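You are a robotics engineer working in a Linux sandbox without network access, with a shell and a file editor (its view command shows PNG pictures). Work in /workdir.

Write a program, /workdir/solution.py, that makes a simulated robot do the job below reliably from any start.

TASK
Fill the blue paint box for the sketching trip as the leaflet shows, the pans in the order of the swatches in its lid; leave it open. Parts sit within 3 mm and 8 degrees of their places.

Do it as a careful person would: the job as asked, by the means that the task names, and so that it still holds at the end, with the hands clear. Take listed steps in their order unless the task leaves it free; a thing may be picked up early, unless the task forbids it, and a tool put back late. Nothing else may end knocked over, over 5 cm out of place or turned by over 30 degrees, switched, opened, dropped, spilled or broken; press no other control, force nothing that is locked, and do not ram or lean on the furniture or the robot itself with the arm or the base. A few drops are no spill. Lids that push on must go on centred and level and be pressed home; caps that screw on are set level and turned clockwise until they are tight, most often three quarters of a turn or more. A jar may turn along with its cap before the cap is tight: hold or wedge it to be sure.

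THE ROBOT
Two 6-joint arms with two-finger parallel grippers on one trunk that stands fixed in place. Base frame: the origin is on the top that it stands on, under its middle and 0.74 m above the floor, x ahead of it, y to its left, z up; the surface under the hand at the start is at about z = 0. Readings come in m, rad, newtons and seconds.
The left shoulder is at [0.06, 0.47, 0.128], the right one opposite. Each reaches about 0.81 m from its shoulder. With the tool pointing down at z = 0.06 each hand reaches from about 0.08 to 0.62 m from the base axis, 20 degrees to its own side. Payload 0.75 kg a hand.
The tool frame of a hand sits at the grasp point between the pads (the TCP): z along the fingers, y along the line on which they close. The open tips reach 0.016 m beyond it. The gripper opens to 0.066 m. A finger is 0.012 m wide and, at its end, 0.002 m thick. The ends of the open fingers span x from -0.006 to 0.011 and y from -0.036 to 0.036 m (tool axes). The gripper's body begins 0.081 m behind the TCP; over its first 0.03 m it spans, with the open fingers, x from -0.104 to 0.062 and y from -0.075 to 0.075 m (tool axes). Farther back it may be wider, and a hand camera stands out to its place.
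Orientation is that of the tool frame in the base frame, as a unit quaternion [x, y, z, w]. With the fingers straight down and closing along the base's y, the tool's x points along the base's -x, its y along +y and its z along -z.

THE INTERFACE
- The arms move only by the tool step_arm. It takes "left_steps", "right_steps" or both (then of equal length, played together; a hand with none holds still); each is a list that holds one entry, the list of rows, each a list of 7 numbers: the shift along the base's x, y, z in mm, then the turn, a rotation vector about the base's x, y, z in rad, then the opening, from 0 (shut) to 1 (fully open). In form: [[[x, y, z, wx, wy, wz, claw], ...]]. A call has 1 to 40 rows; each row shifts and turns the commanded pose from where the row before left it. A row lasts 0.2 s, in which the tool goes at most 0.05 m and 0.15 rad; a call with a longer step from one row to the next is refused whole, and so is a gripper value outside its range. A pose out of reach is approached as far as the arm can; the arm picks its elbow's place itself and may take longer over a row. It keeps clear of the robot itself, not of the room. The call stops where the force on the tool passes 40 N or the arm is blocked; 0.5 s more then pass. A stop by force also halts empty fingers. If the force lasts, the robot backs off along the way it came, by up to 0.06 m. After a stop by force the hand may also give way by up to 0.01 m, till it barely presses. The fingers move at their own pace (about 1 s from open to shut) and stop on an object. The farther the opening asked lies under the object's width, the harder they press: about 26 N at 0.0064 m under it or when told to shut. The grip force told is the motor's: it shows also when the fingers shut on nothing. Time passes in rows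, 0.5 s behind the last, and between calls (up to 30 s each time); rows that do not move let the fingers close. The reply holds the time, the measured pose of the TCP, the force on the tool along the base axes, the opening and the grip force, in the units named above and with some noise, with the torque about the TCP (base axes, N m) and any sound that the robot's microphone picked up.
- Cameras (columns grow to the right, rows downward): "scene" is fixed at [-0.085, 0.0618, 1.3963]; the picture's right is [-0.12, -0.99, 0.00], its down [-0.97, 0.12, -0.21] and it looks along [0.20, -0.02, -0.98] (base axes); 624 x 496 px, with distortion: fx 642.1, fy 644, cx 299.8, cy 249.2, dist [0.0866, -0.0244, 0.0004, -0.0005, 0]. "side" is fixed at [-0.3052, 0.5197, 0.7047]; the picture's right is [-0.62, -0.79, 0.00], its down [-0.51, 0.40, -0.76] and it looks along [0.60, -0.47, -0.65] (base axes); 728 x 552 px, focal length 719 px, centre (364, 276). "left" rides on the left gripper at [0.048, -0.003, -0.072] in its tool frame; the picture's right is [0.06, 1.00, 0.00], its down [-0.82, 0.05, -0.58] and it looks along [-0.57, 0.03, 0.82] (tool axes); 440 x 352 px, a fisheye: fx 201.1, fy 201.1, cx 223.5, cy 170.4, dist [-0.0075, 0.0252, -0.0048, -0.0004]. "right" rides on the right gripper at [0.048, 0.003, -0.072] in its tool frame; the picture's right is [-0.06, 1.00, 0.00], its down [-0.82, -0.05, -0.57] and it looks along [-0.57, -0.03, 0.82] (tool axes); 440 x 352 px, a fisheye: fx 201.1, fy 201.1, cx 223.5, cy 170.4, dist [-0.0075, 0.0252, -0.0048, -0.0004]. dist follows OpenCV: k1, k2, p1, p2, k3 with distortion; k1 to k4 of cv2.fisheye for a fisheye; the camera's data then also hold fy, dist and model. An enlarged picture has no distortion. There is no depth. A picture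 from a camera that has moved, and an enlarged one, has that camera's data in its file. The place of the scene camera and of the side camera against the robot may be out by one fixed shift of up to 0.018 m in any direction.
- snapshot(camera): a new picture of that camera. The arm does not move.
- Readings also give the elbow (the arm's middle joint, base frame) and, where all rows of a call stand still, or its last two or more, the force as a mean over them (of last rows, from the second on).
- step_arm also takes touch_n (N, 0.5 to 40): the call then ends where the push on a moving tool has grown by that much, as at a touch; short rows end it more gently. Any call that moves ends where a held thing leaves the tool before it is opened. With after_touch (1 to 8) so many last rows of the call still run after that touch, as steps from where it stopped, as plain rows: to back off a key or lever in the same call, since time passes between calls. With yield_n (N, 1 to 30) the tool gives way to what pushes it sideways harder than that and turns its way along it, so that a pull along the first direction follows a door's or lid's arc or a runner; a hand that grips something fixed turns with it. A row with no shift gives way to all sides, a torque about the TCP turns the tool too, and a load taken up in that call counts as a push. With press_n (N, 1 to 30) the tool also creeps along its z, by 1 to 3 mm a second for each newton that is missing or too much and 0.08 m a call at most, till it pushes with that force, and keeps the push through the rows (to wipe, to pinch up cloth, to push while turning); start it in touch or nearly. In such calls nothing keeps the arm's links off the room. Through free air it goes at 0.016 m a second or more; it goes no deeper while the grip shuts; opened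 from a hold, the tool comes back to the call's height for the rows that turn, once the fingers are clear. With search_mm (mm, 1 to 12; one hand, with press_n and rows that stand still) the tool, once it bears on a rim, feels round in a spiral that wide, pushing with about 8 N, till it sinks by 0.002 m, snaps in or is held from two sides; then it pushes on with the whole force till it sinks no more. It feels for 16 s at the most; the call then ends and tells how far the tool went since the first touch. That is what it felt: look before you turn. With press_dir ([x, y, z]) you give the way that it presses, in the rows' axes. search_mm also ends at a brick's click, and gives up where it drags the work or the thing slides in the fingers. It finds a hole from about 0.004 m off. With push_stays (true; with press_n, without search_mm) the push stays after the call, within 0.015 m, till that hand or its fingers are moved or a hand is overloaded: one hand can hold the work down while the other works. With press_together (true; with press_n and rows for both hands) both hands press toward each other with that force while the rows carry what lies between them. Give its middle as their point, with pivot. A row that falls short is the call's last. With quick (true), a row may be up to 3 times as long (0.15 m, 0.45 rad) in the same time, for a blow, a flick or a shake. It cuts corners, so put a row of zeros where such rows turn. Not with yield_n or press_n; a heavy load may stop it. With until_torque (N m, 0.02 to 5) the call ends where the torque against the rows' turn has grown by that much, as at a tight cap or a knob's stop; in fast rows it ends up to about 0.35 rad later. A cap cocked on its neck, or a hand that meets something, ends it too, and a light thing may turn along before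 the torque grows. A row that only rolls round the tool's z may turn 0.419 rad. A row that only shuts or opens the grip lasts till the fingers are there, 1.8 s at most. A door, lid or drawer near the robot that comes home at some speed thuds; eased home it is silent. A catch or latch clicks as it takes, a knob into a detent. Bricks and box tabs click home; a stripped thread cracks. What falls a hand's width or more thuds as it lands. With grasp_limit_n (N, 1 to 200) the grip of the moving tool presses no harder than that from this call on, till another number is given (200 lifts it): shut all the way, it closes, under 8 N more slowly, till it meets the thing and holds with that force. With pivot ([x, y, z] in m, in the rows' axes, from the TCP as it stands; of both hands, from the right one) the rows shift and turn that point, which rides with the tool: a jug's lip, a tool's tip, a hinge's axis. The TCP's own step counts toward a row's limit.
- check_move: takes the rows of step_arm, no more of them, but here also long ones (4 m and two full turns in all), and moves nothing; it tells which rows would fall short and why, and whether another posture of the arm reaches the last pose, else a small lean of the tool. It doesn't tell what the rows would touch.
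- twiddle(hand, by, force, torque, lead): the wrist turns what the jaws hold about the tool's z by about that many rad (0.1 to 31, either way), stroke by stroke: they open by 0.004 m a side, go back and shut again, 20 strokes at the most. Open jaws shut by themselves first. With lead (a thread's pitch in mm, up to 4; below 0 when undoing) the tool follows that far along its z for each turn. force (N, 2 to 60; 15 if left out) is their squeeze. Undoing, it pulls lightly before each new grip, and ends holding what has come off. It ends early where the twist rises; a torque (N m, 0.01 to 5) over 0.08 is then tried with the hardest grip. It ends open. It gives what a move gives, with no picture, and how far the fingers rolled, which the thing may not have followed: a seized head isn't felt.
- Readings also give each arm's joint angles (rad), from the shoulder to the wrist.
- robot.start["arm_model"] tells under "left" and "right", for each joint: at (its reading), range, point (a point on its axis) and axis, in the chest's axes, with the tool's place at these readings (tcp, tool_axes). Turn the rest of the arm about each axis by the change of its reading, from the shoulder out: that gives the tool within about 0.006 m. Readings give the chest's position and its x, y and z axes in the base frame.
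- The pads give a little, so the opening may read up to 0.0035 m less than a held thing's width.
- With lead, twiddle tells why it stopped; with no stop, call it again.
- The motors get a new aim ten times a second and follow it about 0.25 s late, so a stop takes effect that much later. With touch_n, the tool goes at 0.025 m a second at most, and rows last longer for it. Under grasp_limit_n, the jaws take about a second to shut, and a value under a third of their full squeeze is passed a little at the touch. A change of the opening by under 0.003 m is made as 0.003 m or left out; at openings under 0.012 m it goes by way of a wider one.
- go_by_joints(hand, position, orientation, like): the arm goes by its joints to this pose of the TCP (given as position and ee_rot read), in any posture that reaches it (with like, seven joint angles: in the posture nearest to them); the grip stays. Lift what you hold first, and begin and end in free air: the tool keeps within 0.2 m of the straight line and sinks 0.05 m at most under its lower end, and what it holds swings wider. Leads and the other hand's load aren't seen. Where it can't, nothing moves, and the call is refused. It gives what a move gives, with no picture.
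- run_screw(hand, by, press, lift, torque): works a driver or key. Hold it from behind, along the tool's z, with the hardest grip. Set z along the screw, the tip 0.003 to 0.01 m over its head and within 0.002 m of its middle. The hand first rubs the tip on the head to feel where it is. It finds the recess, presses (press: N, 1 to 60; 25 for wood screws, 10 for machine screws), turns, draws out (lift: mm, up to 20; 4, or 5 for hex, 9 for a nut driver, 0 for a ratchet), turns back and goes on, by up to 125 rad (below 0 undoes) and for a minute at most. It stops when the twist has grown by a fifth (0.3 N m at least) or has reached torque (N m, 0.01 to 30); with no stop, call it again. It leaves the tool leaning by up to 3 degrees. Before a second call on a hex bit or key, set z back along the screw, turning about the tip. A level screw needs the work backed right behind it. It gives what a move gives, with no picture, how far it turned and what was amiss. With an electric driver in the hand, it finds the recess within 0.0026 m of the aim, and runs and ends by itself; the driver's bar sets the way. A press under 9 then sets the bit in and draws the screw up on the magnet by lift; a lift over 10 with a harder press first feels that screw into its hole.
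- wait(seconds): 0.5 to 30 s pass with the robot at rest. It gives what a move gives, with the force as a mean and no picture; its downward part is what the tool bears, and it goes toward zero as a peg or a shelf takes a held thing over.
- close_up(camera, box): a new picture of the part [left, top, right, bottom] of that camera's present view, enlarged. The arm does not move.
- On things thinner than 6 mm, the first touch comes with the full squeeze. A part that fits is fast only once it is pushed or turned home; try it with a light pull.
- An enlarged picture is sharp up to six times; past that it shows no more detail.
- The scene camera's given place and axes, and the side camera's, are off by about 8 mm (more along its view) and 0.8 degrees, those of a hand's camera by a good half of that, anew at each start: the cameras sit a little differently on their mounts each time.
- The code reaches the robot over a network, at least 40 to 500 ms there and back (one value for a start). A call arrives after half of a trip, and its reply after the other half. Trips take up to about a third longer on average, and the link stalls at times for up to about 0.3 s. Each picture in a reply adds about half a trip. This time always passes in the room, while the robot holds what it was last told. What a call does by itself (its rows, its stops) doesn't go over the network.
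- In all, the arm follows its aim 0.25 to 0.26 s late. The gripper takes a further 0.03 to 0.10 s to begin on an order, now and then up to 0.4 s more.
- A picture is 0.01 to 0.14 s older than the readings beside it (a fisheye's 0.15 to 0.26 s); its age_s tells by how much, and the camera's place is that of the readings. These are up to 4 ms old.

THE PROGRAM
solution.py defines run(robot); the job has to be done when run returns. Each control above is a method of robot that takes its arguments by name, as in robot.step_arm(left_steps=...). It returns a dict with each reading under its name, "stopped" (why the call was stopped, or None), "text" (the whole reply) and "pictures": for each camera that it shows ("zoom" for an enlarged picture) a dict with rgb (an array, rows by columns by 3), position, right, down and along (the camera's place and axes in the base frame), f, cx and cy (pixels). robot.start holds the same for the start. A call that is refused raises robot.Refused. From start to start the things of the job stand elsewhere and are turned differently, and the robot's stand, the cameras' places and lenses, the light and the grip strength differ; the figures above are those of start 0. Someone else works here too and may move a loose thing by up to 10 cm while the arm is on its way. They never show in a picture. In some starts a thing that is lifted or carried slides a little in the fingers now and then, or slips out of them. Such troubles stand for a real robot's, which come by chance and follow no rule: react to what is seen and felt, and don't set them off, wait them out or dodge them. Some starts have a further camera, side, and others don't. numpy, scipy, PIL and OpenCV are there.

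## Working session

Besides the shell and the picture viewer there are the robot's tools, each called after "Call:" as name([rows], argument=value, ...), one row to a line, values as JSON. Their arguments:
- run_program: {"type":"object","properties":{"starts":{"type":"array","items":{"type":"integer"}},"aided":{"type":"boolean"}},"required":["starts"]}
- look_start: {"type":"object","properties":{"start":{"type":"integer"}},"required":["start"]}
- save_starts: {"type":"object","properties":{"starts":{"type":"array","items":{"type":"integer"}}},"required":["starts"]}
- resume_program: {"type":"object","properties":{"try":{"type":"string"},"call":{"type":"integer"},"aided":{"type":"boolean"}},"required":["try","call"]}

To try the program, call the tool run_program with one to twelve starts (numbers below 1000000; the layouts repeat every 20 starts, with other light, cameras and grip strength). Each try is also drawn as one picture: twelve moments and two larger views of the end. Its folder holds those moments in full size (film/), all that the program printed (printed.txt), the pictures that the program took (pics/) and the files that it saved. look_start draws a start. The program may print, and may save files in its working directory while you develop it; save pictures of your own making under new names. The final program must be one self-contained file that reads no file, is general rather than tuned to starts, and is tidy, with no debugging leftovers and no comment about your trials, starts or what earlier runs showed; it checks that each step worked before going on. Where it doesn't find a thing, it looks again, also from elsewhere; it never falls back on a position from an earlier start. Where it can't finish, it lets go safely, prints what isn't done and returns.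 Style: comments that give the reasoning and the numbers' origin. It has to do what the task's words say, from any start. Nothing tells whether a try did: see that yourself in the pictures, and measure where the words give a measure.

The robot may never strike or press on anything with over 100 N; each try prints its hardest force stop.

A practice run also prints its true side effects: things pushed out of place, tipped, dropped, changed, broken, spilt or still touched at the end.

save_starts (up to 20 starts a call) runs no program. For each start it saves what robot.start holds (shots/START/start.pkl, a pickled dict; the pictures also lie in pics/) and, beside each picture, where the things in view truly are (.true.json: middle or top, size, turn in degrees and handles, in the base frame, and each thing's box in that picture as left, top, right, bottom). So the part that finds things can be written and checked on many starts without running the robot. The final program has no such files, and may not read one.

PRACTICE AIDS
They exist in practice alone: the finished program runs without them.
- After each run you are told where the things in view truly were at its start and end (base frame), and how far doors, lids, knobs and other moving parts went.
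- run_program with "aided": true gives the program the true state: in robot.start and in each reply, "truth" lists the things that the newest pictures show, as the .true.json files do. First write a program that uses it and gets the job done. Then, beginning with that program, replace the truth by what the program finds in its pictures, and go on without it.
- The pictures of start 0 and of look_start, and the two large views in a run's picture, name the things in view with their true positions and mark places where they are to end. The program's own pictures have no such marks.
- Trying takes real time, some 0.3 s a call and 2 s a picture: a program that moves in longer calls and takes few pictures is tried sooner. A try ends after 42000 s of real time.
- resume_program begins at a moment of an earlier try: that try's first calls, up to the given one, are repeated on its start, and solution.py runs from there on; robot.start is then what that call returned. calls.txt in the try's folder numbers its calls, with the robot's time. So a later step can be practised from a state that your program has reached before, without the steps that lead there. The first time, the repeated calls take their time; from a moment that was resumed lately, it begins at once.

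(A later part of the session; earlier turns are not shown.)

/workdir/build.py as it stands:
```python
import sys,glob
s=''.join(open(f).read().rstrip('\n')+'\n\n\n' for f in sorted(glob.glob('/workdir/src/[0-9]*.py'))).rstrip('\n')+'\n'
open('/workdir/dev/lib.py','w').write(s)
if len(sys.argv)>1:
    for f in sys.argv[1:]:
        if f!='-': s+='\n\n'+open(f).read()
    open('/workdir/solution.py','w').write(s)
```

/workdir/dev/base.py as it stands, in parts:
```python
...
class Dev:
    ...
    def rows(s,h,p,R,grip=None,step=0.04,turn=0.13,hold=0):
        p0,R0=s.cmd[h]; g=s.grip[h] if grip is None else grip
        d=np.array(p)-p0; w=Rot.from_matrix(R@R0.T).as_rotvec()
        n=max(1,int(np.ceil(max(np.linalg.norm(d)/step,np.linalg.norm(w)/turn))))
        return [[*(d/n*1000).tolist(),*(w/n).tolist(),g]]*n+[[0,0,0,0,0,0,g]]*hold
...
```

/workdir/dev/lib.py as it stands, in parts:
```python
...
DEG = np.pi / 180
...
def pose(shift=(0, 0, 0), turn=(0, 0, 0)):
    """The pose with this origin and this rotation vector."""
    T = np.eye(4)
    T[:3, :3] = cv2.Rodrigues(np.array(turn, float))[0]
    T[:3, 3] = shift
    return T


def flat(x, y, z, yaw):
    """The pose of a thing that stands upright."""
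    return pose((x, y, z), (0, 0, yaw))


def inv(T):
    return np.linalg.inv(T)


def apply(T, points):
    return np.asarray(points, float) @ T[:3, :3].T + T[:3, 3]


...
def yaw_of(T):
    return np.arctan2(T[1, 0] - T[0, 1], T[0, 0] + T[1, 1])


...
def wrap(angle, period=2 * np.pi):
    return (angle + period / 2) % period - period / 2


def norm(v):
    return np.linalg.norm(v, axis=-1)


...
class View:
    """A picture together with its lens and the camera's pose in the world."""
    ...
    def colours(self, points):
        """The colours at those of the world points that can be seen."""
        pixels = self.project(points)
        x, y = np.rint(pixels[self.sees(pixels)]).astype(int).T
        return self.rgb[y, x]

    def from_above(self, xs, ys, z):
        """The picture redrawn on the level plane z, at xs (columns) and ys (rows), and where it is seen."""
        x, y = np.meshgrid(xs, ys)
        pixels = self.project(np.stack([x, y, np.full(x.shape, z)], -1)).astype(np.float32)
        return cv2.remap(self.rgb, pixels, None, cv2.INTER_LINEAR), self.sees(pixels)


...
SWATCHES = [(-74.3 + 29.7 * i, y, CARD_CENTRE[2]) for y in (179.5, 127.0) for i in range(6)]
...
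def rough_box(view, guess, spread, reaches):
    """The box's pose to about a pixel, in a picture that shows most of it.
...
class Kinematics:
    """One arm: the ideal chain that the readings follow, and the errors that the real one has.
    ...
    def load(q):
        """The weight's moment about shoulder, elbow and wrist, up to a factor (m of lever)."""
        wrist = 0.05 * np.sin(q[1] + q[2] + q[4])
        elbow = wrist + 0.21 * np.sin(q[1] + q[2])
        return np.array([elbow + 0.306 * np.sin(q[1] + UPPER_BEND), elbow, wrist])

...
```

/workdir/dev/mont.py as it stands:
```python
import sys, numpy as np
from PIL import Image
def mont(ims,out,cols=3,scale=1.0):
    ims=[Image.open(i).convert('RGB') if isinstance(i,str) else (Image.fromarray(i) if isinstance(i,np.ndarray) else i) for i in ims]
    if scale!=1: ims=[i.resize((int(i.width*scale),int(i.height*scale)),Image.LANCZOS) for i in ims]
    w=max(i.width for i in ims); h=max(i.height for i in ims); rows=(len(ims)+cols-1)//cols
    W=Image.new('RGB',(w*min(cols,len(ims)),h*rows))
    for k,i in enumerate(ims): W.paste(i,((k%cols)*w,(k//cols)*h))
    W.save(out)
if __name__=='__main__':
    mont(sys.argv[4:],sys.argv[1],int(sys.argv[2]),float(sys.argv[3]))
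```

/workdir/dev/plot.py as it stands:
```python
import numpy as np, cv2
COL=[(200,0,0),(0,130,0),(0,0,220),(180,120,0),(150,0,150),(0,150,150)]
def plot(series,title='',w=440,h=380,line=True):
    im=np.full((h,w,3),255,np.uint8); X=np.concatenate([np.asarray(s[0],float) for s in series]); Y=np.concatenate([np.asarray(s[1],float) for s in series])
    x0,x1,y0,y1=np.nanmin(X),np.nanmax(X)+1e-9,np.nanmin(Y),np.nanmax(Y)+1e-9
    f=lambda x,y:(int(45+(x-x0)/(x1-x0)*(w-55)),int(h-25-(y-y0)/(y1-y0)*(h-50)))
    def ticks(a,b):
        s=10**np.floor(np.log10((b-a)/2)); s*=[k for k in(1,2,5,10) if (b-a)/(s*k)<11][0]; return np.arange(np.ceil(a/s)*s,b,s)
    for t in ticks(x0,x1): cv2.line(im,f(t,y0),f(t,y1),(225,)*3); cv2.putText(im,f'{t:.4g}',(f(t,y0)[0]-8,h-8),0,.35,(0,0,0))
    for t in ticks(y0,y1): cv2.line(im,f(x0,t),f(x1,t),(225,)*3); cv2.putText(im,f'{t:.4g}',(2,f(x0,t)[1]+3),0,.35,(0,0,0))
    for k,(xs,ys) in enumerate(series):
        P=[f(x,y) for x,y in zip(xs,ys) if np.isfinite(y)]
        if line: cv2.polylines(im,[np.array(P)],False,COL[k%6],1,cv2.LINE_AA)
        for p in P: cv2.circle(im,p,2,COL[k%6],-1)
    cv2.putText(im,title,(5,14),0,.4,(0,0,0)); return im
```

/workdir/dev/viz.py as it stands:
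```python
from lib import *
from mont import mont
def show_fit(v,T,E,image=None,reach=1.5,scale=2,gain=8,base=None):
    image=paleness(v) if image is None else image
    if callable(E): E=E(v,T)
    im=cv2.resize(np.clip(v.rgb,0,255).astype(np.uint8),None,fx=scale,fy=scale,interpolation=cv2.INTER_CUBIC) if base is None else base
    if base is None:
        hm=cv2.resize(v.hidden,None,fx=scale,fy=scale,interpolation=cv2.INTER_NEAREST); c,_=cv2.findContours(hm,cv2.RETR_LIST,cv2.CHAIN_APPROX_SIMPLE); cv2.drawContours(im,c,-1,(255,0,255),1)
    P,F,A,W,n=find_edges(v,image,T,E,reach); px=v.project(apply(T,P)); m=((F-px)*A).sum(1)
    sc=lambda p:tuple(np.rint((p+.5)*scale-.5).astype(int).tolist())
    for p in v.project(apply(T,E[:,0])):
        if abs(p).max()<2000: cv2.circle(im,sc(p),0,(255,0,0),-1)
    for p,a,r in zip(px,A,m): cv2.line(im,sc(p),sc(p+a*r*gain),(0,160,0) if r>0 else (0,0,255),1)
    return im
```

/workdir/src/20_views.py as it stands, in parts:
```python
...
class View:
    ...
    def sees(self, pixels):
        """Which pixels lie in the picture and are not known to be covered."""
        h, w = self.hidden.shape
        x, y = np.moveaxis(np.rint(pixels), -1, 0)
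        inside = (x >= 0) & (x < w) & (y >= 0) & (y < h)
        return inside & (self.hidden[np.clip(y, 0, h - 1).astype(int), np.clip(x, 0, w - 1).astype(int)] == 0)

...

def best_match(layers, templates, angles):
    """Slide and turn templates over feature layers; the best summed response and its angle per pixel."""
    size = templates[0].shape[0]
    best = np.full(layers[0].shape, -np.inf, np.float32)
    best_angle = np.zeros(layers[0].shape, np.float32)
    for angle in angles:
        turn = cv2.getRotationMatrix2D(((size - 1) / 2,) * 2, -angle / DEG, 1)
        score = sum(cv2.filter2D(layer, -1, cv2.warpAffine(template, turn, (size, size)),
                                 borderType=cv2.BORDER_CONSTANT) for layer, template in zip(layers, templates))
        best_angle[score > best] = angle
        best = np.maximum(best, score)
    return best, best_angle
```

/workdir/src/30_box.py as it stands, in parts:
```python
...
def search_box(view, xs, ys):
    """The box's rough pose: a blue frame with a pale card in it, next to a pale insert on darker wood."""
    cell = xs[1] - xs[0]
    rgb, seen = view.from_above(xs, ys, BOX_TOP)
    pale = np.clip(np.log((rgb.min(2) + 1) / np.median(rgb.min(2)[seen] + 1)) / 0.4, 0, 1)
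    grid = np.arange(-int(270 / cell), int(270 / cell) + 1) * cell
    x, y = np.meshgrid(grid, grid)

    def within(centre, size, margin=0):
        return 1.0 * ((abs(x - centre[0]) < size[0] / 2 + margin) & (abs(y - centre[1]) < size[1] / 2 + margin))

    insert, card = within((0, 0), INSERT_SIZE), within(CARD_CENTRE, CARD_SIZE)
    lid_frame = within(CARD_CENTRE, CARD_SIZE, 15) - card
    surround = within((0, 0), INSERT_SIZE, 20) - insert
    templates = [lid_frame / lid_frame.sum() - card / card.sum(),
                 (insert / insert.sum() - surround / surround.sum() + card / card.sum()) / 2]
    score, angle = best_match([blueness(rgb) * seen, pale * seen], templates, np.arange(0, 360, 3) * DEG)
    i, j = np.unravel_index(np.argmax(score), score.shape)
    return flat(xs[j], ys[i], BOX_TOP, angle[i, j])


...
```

View /workdir/dev/m.png

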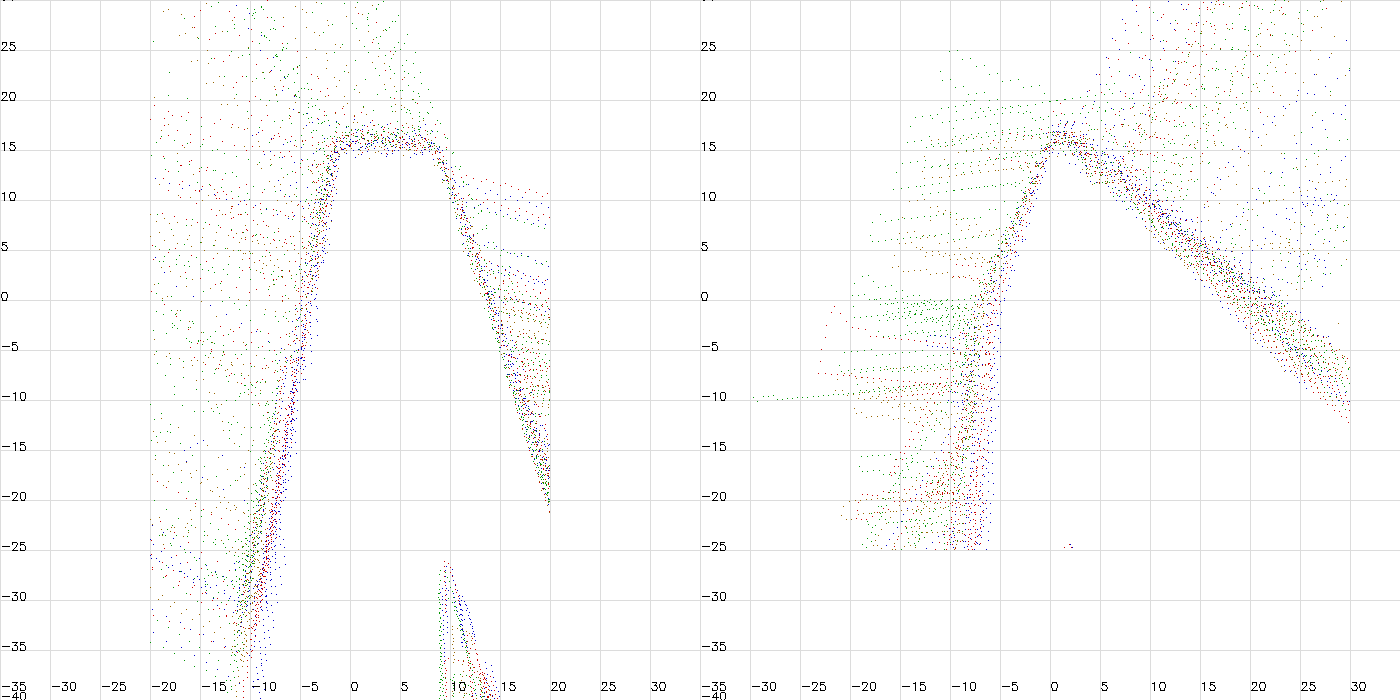

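```bash
cd /workdir/dev && cat > t8.py <<'E'
from viz import *
from plot import plot
import pickle
K=Kinematics('left',np.eye(4)); R=[]
for n,s in enumerate((1,2,3,6,8,11,14,15,17,18,19)):
    for h,qa,qb,qm,p,st in pickle.load(open(f'../runs/008_start{s}/M.pkl','rb')):
        R.append((n*2+(h=='left'),qb-qa,qm-qb,K.load(qm),qm))
ims=[]
for j,l in((0,0),(1,0),(2,1),(3,1),(4,2),(5,2)):
    ser=[]
    for sg in(1,-1):
        r=[x for x in R if x[1][j]*sg>.1 and abs(x[2][j])<.1]; ser.append(([x[3][l] for x in r],[x[2][j]*1e3 for x in r]))
    ims.append(plot(ser,f'joint {j}: meas-cmd vs load; red +, green -',line=False))
mont(ims,'m.png',3)
E
python3 t8.py
```

```text
(no output)
```

View /workdir/dev/m.png

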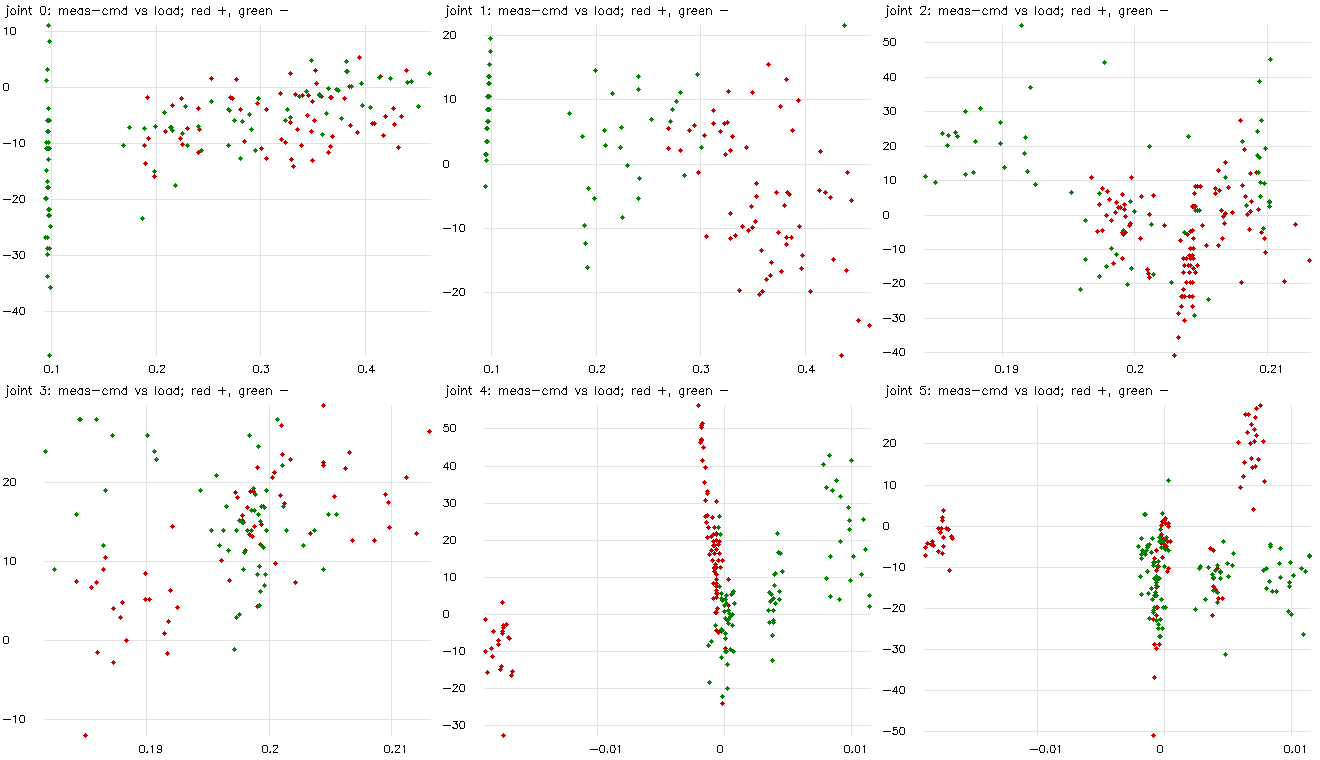

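```bash
cd /workdir/dev && cat > t9.py <<'E'
from viz import *
import pickle
O=pickle.load(open('t2.pkl','rb')); rows=[]; M={}
for s in (1,2,3,6,8,11,14,15,17,18,19):
    L=pickle.load(open(f'../runs/008_start{s}/log.pkl','rb'))['log']
    z=View(L[1]['pic']); box=O[s,'left'][3]
    f=rough_box(z,box,[20,20,25,.015,.015,.05],(12,6)); cam=box@inv(f.pose)@z.camera
    xs=np.arange(-80,640,.75); ys=np.arange(-560,580,.75); ov=View(L[0]['pic'],cam); m,_=ov.from_above(xs,ys,12); m0=m.copy(); g=[]
    for e in L:
        if e['tag']=='tile':
            im,ok=View(e['pic'],cam).from_above(xs,ys,12); g.append(round(im[ok].mean()/m0[ok].mean(),2)); m[ok]=im[ok]
    b=L[0]['truth'][0]; X=box@inv(flat(b['centre'][0]*1e3,b['centre'][1]*1e3,16,b['yaw']*DEG)); row=[]
    for t in L[0]['truth'][1:]:
        p=apply(X,np.array(t['centre'])*1e3); row.append(cv2.getRectSubPix(m,(72,72),((p[0]+80)/.75,(p[1]+560)/.75)))
    sw=np.array([np.median(z.__class__(L[1]['pic'],cam).colours(apply(box,np.array(c)+np.random.uniform(-5,5,(50,3))*[1,1,0])),0) for c in SWATCHES])
    row=[r.copy() for r in row]+[row[0]*0]*(15-len(row))
    for r,c in zip(row,sw): r[:12,:12]=c
    rows.append(np.hstack(row)); M[s]=(cam,box,X); print(s,g)
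    if s in(6,17): cv2.imwrite(f'mos{s}.png',cv2.resize(m[::-1,::-1,::-1].transpose(1,0,2)[:,::1],None,fx=.6,fy=.6,interpolation=cv2.INTER_AREA))
pickle.dump(M,open('t9.pkl','wb'))
mont([np.vstack(rows).clip(0,255).astype(np.uint8)],'m.png',1,1.3)
E
python3 t9.py
```

```text
1 [np.float32(1.01), np.float32(0.9), np.float32(0.89), np.float32(0.95), np.float32(0.94), np.float32(0.91)]
2 [np.float32(0.97), np.float32(0.94), np.float32(0.97), np.float32(0.92), np.float32(0.78), np.float32(0.94)]
3 [np.float32(1.02), np.float32(0.96), np.float32(0.95), np.float32(0.97), np.float32(0.95), np.float32(0.95)]
6 [np.float32(0.98), np.float32(0.96), np.float32(0.94), np.float32(0.97), np.float32(0.94), np.float32(0.92)]
8 [np.float32(0.79), np.float32(0.81), np.float32(0.79), np.float32(0.75), np.float32(0.8), np.float32(0.77)]
11 [np.float32(1.02), np.float32(0.96), np.float32(0.97), np.float32(0.97), np.float32(0.96), np.float32(0.96)]
14 [np.float32(0.97), np.float32(0.87), np.float32(0.94), np.float32(0.91), np.float32(0.86), np.float32(0.93)]
15 [np.float32(1.0), np.float32(0.94), np.float32(0.96), np.float32(0.91), np.float32(0.94), np.float32(0.95)]
17 [np.float32(0.88), np.float32(0.91), np.float32(0.9), np.float32(0.9), np.float32(0.91), np.float32(0.9)]
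18 [np.float32(1.04), np.float32(1.0), np.float32(1.01), np.float32(0.99), np.float32(0.99), np.float32(0.98)]
19 [np.float32(0.94), np.float32(0.91), np.float32(0.92), np.float32(0.92), np.float32(0.94), np.float32(0.94)][ WARN:0@3.535] global loadsave.cpp:1063 imwrite_ Unsupported depth image for selected encoder is fallbacked to CV_8U.
```

View /workdir/dev/m.png

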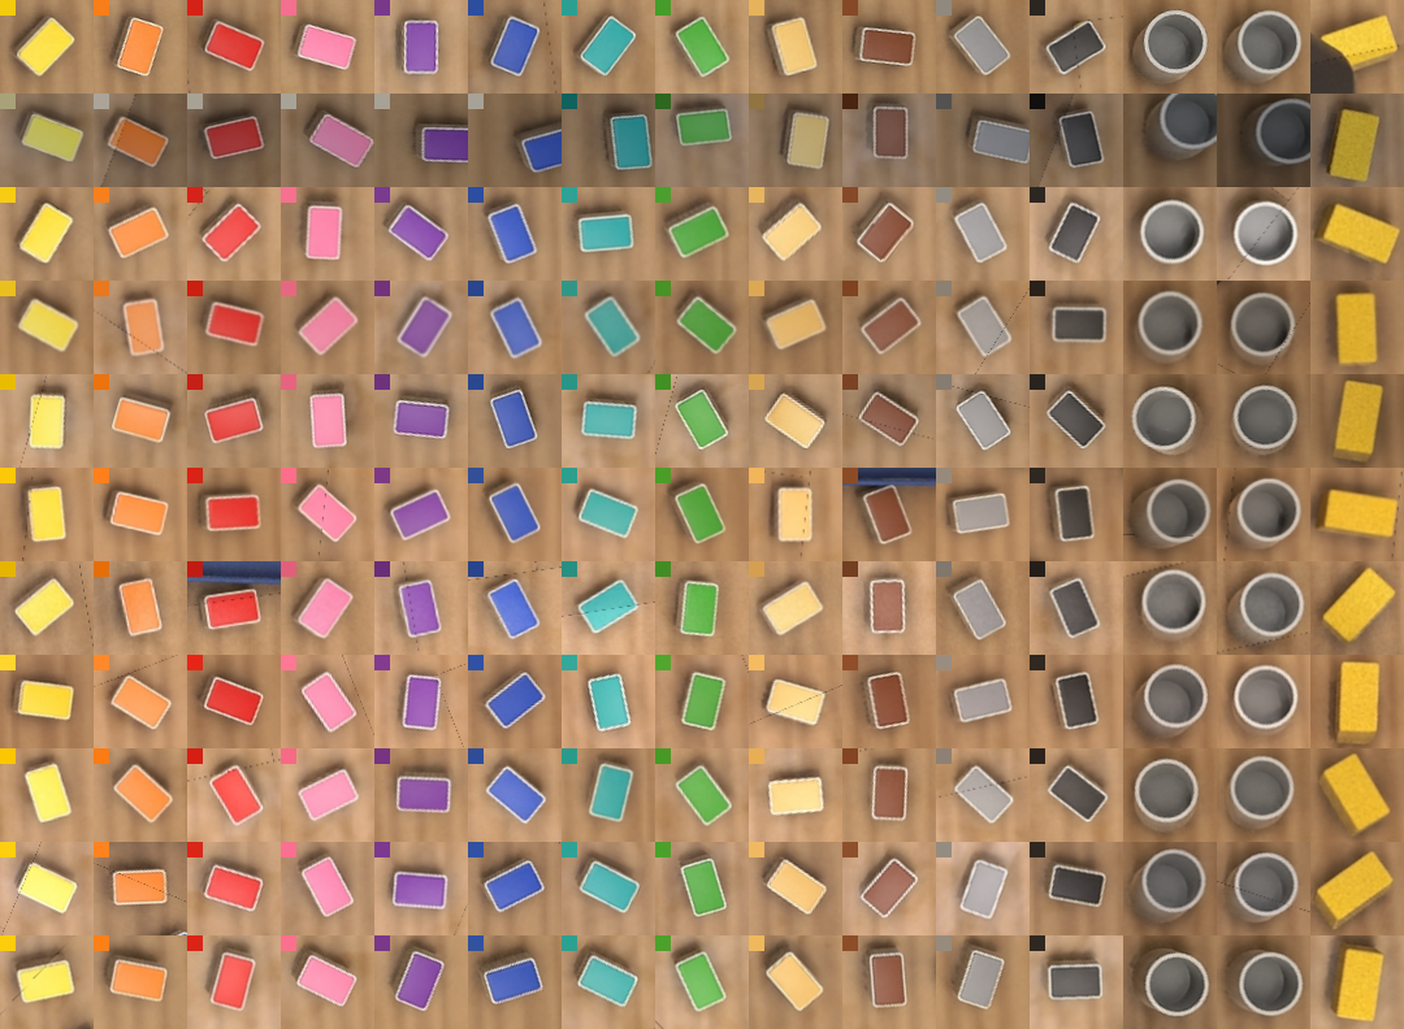

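```bash
cd /workdir && python3 - <<'E'
p='src/20_views.py'; s=open(p).read()
s=s.replace("inside = (x >= 0) & (x < w) & (y >= 0) & (y < h)","inside = (x > 0) & (x < w - 1) & (y > 0) & (y < h - 1)")
a=s.index('def best_match')
s=s[:a]+'''def best_match(layers, templates, angles):
    """Slide and turn templates over feature layers; the best summed response and its angle per pixel."""
    size = templates[0].shape[0]
    best = np.full(layers[0].shape, -np.inf, np.float32)
    best_angle = np.zeros(layers[0].shape, np.float32)
    for angle in angles:
        turn = cv2.getRotationMatrix2D(((size - 1) / 2,) * 2, -angle / DEG, 1)
        score = sum(cv2.filter2D(layer.astype(np.float32), -1, cv2.warpAffine(template, turn, (size, size)),
                                 borderType=cv2.BORDER_CONSTANT) for layer, template in zip(layers, templates))
        best_angle[score > best] = angle
        best = np.maximum(best, score)
    return best, best_angle


def mean_of(mask):
    """The template that takes the mean over a mask."""
    return mask / mask.sum()
'''
open(p,'w').write(s)
p='src/30_box.py'; s=open(p).read()
s=s.replace('''[lid_frame / lid_frame.sum() - card / card.sum(),
                 (insert / insert.sum() - surround / surround.sum() + card / card.sum()) / 2]''','''[mean_of(lid_frame) - mean_of(card), (mean_of(insert) - mean_of(surround) + mean_of(card)) / 2]''')
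open(p,'w').write(s)
E
cat > src/50_parts.py <<'E'
# ---------------------------------------------------------------------------
# The parts. A part's frame lies in the middle of its underside and has the
# box's axes once the part is in its place.
# ---------------------------------------------------------------------------

WOOD = np.array([185.0, 142.0, 97.0])       # the table; pictures are balanced so that it has this colour


def wood_colour(rgb, fallback=WOOD):
    """The table's colour among these pixels."""
    r, g, b = rgb.reshape(-1, 3).T + 1.0
    woody = (g / r > 0.6) & (g / r < 0.92) & (b / g > 0.45) & (b / g < 0.9) & (r > 50)
    return np.median(rgb.reshape(-1, 3)[woody], 0) if woody.sum() > 300 else fallback


def tint(rgb):
    """Two numbers for hue and saturation, and a small one for brightness, which shade changes."""
    r, g, b = np.moveaxis(np.asarray(rgb, np.float32), -1, 0)
    total = r + g + b + 40
    return np.stack([(r - 2 * g + b) / total, (r - b) / total, 0.15 * np.log(total)], -1)


def likeness(rgb, colour, other=WOOD):
    """1 where the picture has this colour, falling to 0 where it is as far from it as the other one."""
    return np.clip(1 - norm(tint(rgb) - tint(colour)) / norm(tint(other) - tint(colour)), 0, 1)


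class Shape:
    """What a kind of part looks like."""

    name, size, colour = "", None, None
    period = np.pi      # it looks the same when turned by this
    least_score = 0.3

    def distance(self, x, y):
        """Distance from the outline as seen from above, below zero inside."""
        return np.maximum(abs(x) - self.size[0] / 2, abs(y) - self.size[1] / 2)

    def pattern(self, rgb, x, y):
        """Feature layers of a top view, and their templates: by default a patch of one colour."""
        d = self.distance(x, y)
        return [likeness(rgb, self.colour)], [mean_of(d < -1) - mean_of((d > 2) & (d < 9))]

    def seen_height(self):
        return self.size[2]


class Pan(Shape):
    name, size, least_score = "pan", (19.0, 30.0, 12.0), 0.12

    def pattern(self, rgb, x, y):
        # Whatever the paint, a thin white rim runs round it.
        pale = np.log(rgb.min(2) + 30)
        ridge = np.minimum(cv2.morphologyEx(pale, cv2.MORPH_TOPHAT, np.ones((5, 5))), 0.3) / 0.3
        d = self.distance(x, y) + 0.5
        return [ridge], [mean_of(abs(d) < 0.6) - mean_of((abs(d) > 2) & (abs(d) < 5))]


class Cup(Shape):
    name, size, colour, period = "cup", (36.0, 36.0, 22.0), (125, 127, 125), 0.0

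    def distance(self, x, y):
        return np.hypot(x, y) - self.size[0] / 2

    def pattern(self, rgb, x, y):
        # A grey disc with a light rim.
        d = self.distance(x, y)
        pale = np.log(rgb.min(2) + 30)
        ridge = np.minimum(cv2.morphologyEx(pale, cv2.MORPH_TOPHAT, np.ones((7, 7))), 0.2) / 0.2
        return ([likeness(rgb, self.colour), ridge],
                [(mean_of(d < -1) - mean_of((d > 4) & (d < 12))) / 2,
                 (mean_of(abs(d + 1) < 0.8) - mean_of(abs(abs(d + 1) - 4) < 1.5)) / 2])


class Block(Shape):
    name, size, colour = "blotting block", (22.0, 40.0, 20.0), (232, 190, 50)


class Eraser(Shape):
    name, size, colour = "eraser", (18.0, 36.0, 12.0), (235, 140, 125)


class Pen(Shape):
    name, size, colour, period = "pen", (130.0, 10.0, 10.0), (42, 40, 38), 2 * np.pi
    mark_colour, mark_span = (230, 115, 30), (27.0, 33.0)

    def seen_height(self):
        return 20.0

    def pattern(self, rgb, x, y):
        # A thin bar, with a mark of another colour that tells its ends apart.
        bar = self.distance(x, y) < -1.5
        mark = bar & (x > self.mark_span[0]) & (x < self.mark_span[1])
        body = bar & ~mark
        flanks = (abs(abs(y) - 11) < 3.5) & (abs(x) < self.size[0] / 2)
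        beyond = (abs(abs(x) - self.size[0] / 2 - 7) < 5) & (abs(y) < 4)
        return ([likeness(rgb, self.colour), likeness(rgb, self.mark_colour)],
                [0.85 * mean_of(body) - 0.7 * mean_of(flanks) - 0.15 * mean_of(beyond),
                 0.15 * (mean_of(mark) - mean_of(body))])


class Brush(Pen):
    name, colour = "brush", (45, 95, 62)
    mark_colour, mark_span = (165, 122, 38), (0.0, 65.0)


def spot(view, shapes, centre, radius, cell=0.8):
    """Candidates for these shapes round a point of the table, as (score, shape, pose, colour)."""
    xs, ys = (np.arange(c - radius, c + radius, cell) for c in centre[:2])
    found = []
    for shape in shapes:
        rgb, seen = view.from_above(xs, ys, shape.seen_height())
        if not seen.any():
            continue
        rgb = rgb * (WOOD / wood_colour(rgb[seen][::7])).astype(np.float32)
        rgb[~seen] = WOOD
        half = int((np.hypot(*shape.size[:2]) / 2 + 14) / cell)
        x, y = np.meshgrid(*[np.arange(-half, half + 1) * cell] * 2)
        # Angles so close that the far corner moves by under 2 mm from one to the next.
        angles = np.arange(0, shape.period + 1e-6, 3.5 / np.hypot(*shape.size[:2]) * (2 if shape.period > 4 else 1))
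        score, angle = best_match(*shape.pattern(rgb, x, y), angles)
        peaks = (score == cv2.dilate(score, np.ones((19, 19)))) & (score > shape.least_score) & seen
        for i, j in zip(*np.nonzero(peaks)):
            colour = np.median(rgb[max(i - 6, 0):i + 7, max(j - 6, 0):j + 7].reshape(-1, 3), 0)
            T = flat(xs[j], ys[i], shape.seen_height() - shape.size[2], angle[i, j])
            found.append((score[i, j], shape, T, colour))
    return found
E
python3 build.py; cd dev; cat > t10.py <<'E'
from viz import *
import pickle,time,sys
SH=[Pan(),Cup(),Block(),Eraser(),Pen(),Brush()]; M={}; C={}
for s in (1,2,3,6,8,11,14,15,17,18,19):
    L=pickle.load(open(f'../runs/008_start{s}/log.pkl','rb'))['log']; t0=time.time()
    z=View(L[1]['pic']); g=search_box(View(L[0]['pic']),np.arange(-100,700,4.),np.arange(-450,450,4.))
    f=rough_box(z,g,[20,20,25,.015,.015,.05],(24,12,6)); box=flat(*f.pose[:2,3],16,yaw_of(f.pose)); cam=box@inv(f.pose)@z.camera
    b=L[0]['truth'][0]; X=box@inv(flat(b['centre'][0]*1e3,b['centre'][1]*1e3,16,b['yaw']*DEG)); M[s]=(cam,box,X); c=[]
    for e in L:
        if e['tag']=='tile':
            v=View(e['pic'],cam); d=cam[:3,:3]@np.r_[(np.array([312,248])-v.centre)/v.focal,1]; p=cam[:3,3]-d*cam[2,3]/d[2]
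            c+=spot(v,SH,p,260)
    C[s]=c; print(s,round(time.time()-t0),end=' ',flush=True)
pickle.dump(M,open('t9.pkl','wb')); pickle.dump(C,open('t10.pkl','wb'))
E
python3 t10.py; cat > t11.py <<'E'
from viz import *
import pickle
M=pickle.load(open('t9.pkl','rb')); C=pickle.load(open('t10.pkl','rb'))
for s,c in C.items():
    T=pickle.load(open(f'../runs/008_start{s}/log.pkl','rb'))['log'][0]['truth']; cam,box,X=M[s]; o=[]
    for name,n in(('pan',12),('cup',2),('blotting block',1),('eraser',1),('pen',1),('brush',1)):
        k=[]
        for x in sorted([x for x in c if x[1].name==name],key=lambda x:-x[0]):
            if all(norm(x[2][:2,3]-y[2][:2,3])>(60 if name in('pen','brush') else 22) for y in k): k.append(x)
        P=np.array([apply(X,np.array(t['centre'])*1e3)[:2] for t in T if name in t['name'] ])
        if len(P):
            d=[norm(P-x[2][:2,3]).min() for x in k]; good=[x[0] for x,e in zip(k,d) if e<8]; bad=[x[0] for x,e in zip(k,d) if e>=8]
            o.append(f"{name[:5]} {len(good)} {min(good+[9]):.2f}|{max(bad+[0]):.2f} e{max([e for e in d if e<8]+[0]):.1f}")
        else: o.append(name+' '+'|'.join(f'{x[0]:.2f}' for x in k[:2])+(f' {wrap(yaw_of(k[0][2])-yaw_of(box))/DEG:.0f}' if k and name!='eraser' else ''))
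    print(s,'; '.join(o))
E
python3 t11.py
```

```text
1 40 2 40 3 42 6 40 8 41 11 42 14 41 15 45 17 43 18 40 19 41 1 pan 12 0.66|0.45 e1.0; cup 2 0.78|0.00 e1.1; blott 1 0.71|0.50 e1.6; eraser 0.77; pen 0.57|0.38 16; brush 0.69|0.58 16
2 pan 12 0.66|0.44 e3.6; cup 2 0.79|0.00 e3.4; blott 1 0.91|0.47 e2.1; eraser 0.77|0.32; pen 0.58|0.38 -28; brush 0.67|0.59 -28
3 pan 12 0.62|0.54 e2.6; cup 2 0.75|0.00 e1.0; blott 1 0.87|0.52 e1.0; eraser 0.81|0.35; pen 0.58|0.42 8; brush 0.69|0.58 8
6 pan 12 0.56|0.61 e3.3; cup 2 0.83|0.00 e1.9; blott 1 0.91|0.55 e1.6; eraser 0.79|0.36; pen 0.61|0.35 10; brush 0.71|0.60 10
8 pan 12 0.71|0.47 e1.3; cup 2 0.81|0.00 e0.5; blott 1 0.88|0.45 e0.7; eraser 0.80|0.41; pen 0.55|0.35 -39; brush 0.64|0.56 -36
11 pan 12 0.51|0.54 e1.3; cup 2 0.83|0.00 e0.8; blott 1 0.88|0.43 e1.3; eraser 0.74|0.38; pen 0.56|0.39 -15; brush 0.62|0.55 -15
14 pan 12 0.63|0.53 e2.1; cup 2 0.80|0.00 e2.0; blott 1 0.88|0.53 e0.9; eraser 0.70; pen 0.57|0.43 5; brush 0.71|0.61 5
15 pan 12 0.66|0.56 e1.4; cup 2 0.79|0.00 e1.0; blott 1 0.71|0.63 e1.8; eraser 0.47|0.33; pen 0.57|0.31 -42; brush 0.64|0.55 -42
17 pan 12 0.65|0.55 e2.0; cup 2 0.84|0.00 e3.0; blott 1 0.88|0.60 e2.6; eraser 0.76|0.37; pen 0.60|0.37 8; brush 0.71|0.59 8
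18 pan 12 0.69|0.46 e2.1; cup 2 0.80|0.00 e2.0; blott 1 0.88|0.41 e3.4; eraser 0.80|0.37; pen 0.57|0.36 -30; brush 0.62|0.54 -30
19 pan 12 0.68|0.50 e1.9; cup 2 0.72|0.30 e1.1; blott 1 0.88|0.39 e0.9; eraser 0.77|0.39; pen 0.53|0.41 -8; brush 0.59|0.50 -8
```

```bash
cd /workdir/dev; cat > t12.py <<'E'
from viz import *
import pickle
M=pickle.load(open('t9.pkl','rb')); C=pickle.load(open('t10.pkl','rb')); ims=[]
for s,c in C.items():
    L=pickle.load(open(f'../runs/008_start{s}/log.pkl','rb'))['log']; cam,box,X=M[s]; row=[]
    for name,w,h in(('pen',160,36),('brush',160,36),('eraser',60,60)):
        x=max([x for x in c if x[1].name==name],key=lambda x:x[0]); best=None
        for e in L:
            if e['tag']=='tile':
                v=View(e['pic'],inv(flat(*x[2][:2,3],0,yaw_of(x[2])))@cam); im,ok=v.from_above(np.arange(-w/2,w/2,.4),np.arange(h/2,-h/2,-.4),x[1].seen_height())
                if best is None or ok.sum()>best[0]: best=(ok.sum(),im)
        row.append(best[1])
    ims.append(np.hstack([np.vstack(row[:2]),np.pad(row[2],((0,30),(0,0),(0,0)))]).astype(np.uint8))
mont(ims,'m.png',3)
E
python3 t12.py
```

```text
(no output)
```

View /workdir/dev/m.png

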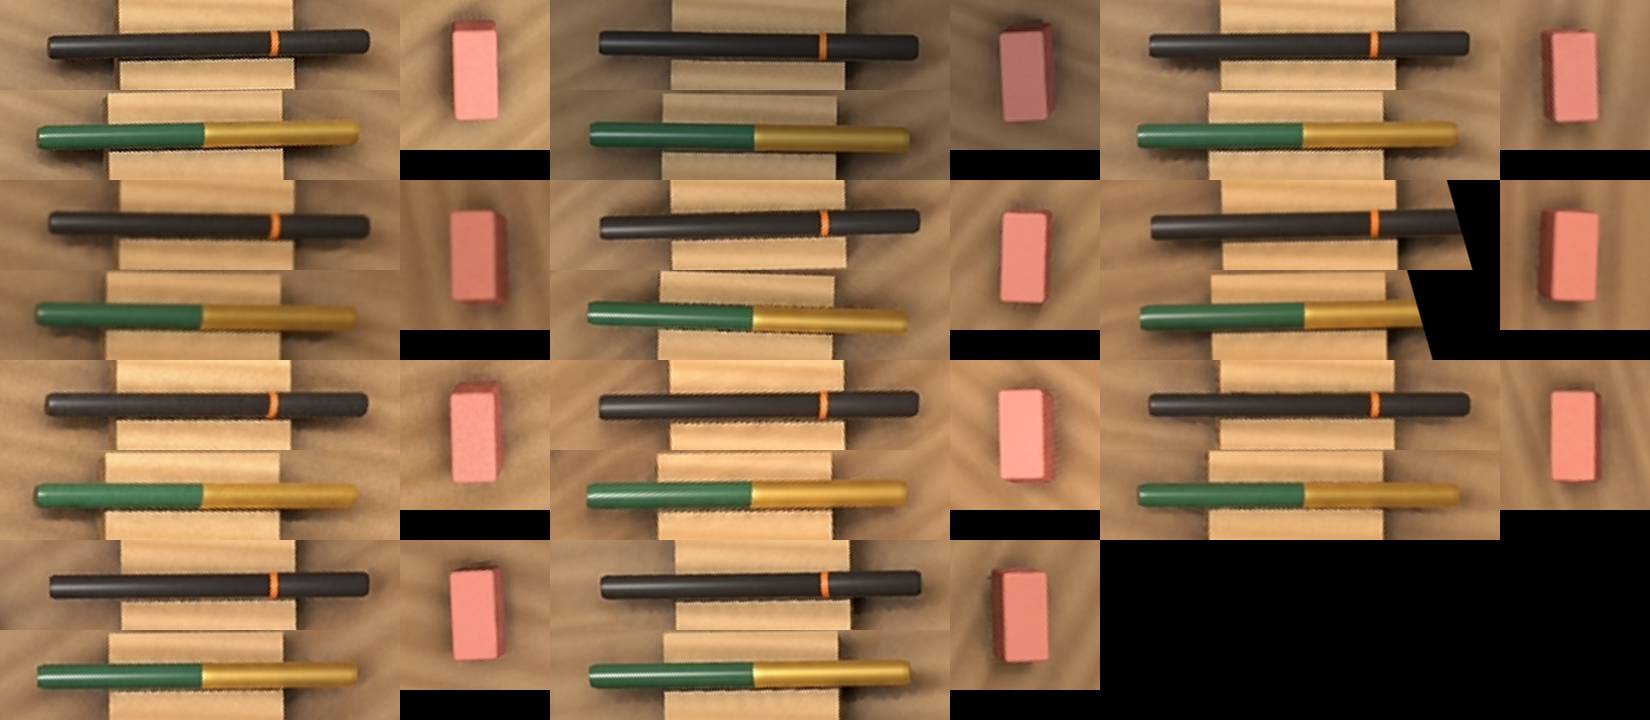

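```bash
cd /workdir/dev; cat > t13.py <<'E'
from viz import *
import pickle
ims=[]
for s in range(20):
    S=pickle.load(open(f'../shots/{s}/start.pkl','rb')); import json,glob
    T=json.load(open(glob.glob(f'../shots/{s}/pics/*scene.true.json')[0])); T=T if isinstance(T,list) else T['things']
    v=View(S['pictures']['scene']); b=[t for t in T if 'box' in t['name']][0]; B=flat(b['centre'][0]*1e3,b['centre'][1]*1e3,0,b['yaw']*DEG)
    v.camera=inv(B)@v.camera
    im,ok=v.from_above(np.arange(-600,600,2.6),np.arange(480,-400,-2.6),0); im=im.astype(np.uint8).copy()
    px=lambda u,w:(int((u+600)/2.6),int((480-w)/2.6))
    cv2.line(im,px(-240,228),px(240,228),(255,0,0)); o=apply(inv(B),[0,0,0]); cv2.circle(im,px(*o[:2]),4,(255,0,0)); cv2.putText(im,str(s),(5,15),0,.5,(255,255,255))
    ims.append(im)
mont(ims,'m.png',4)
E
python3 t13.py
```

```text
(no output)
```

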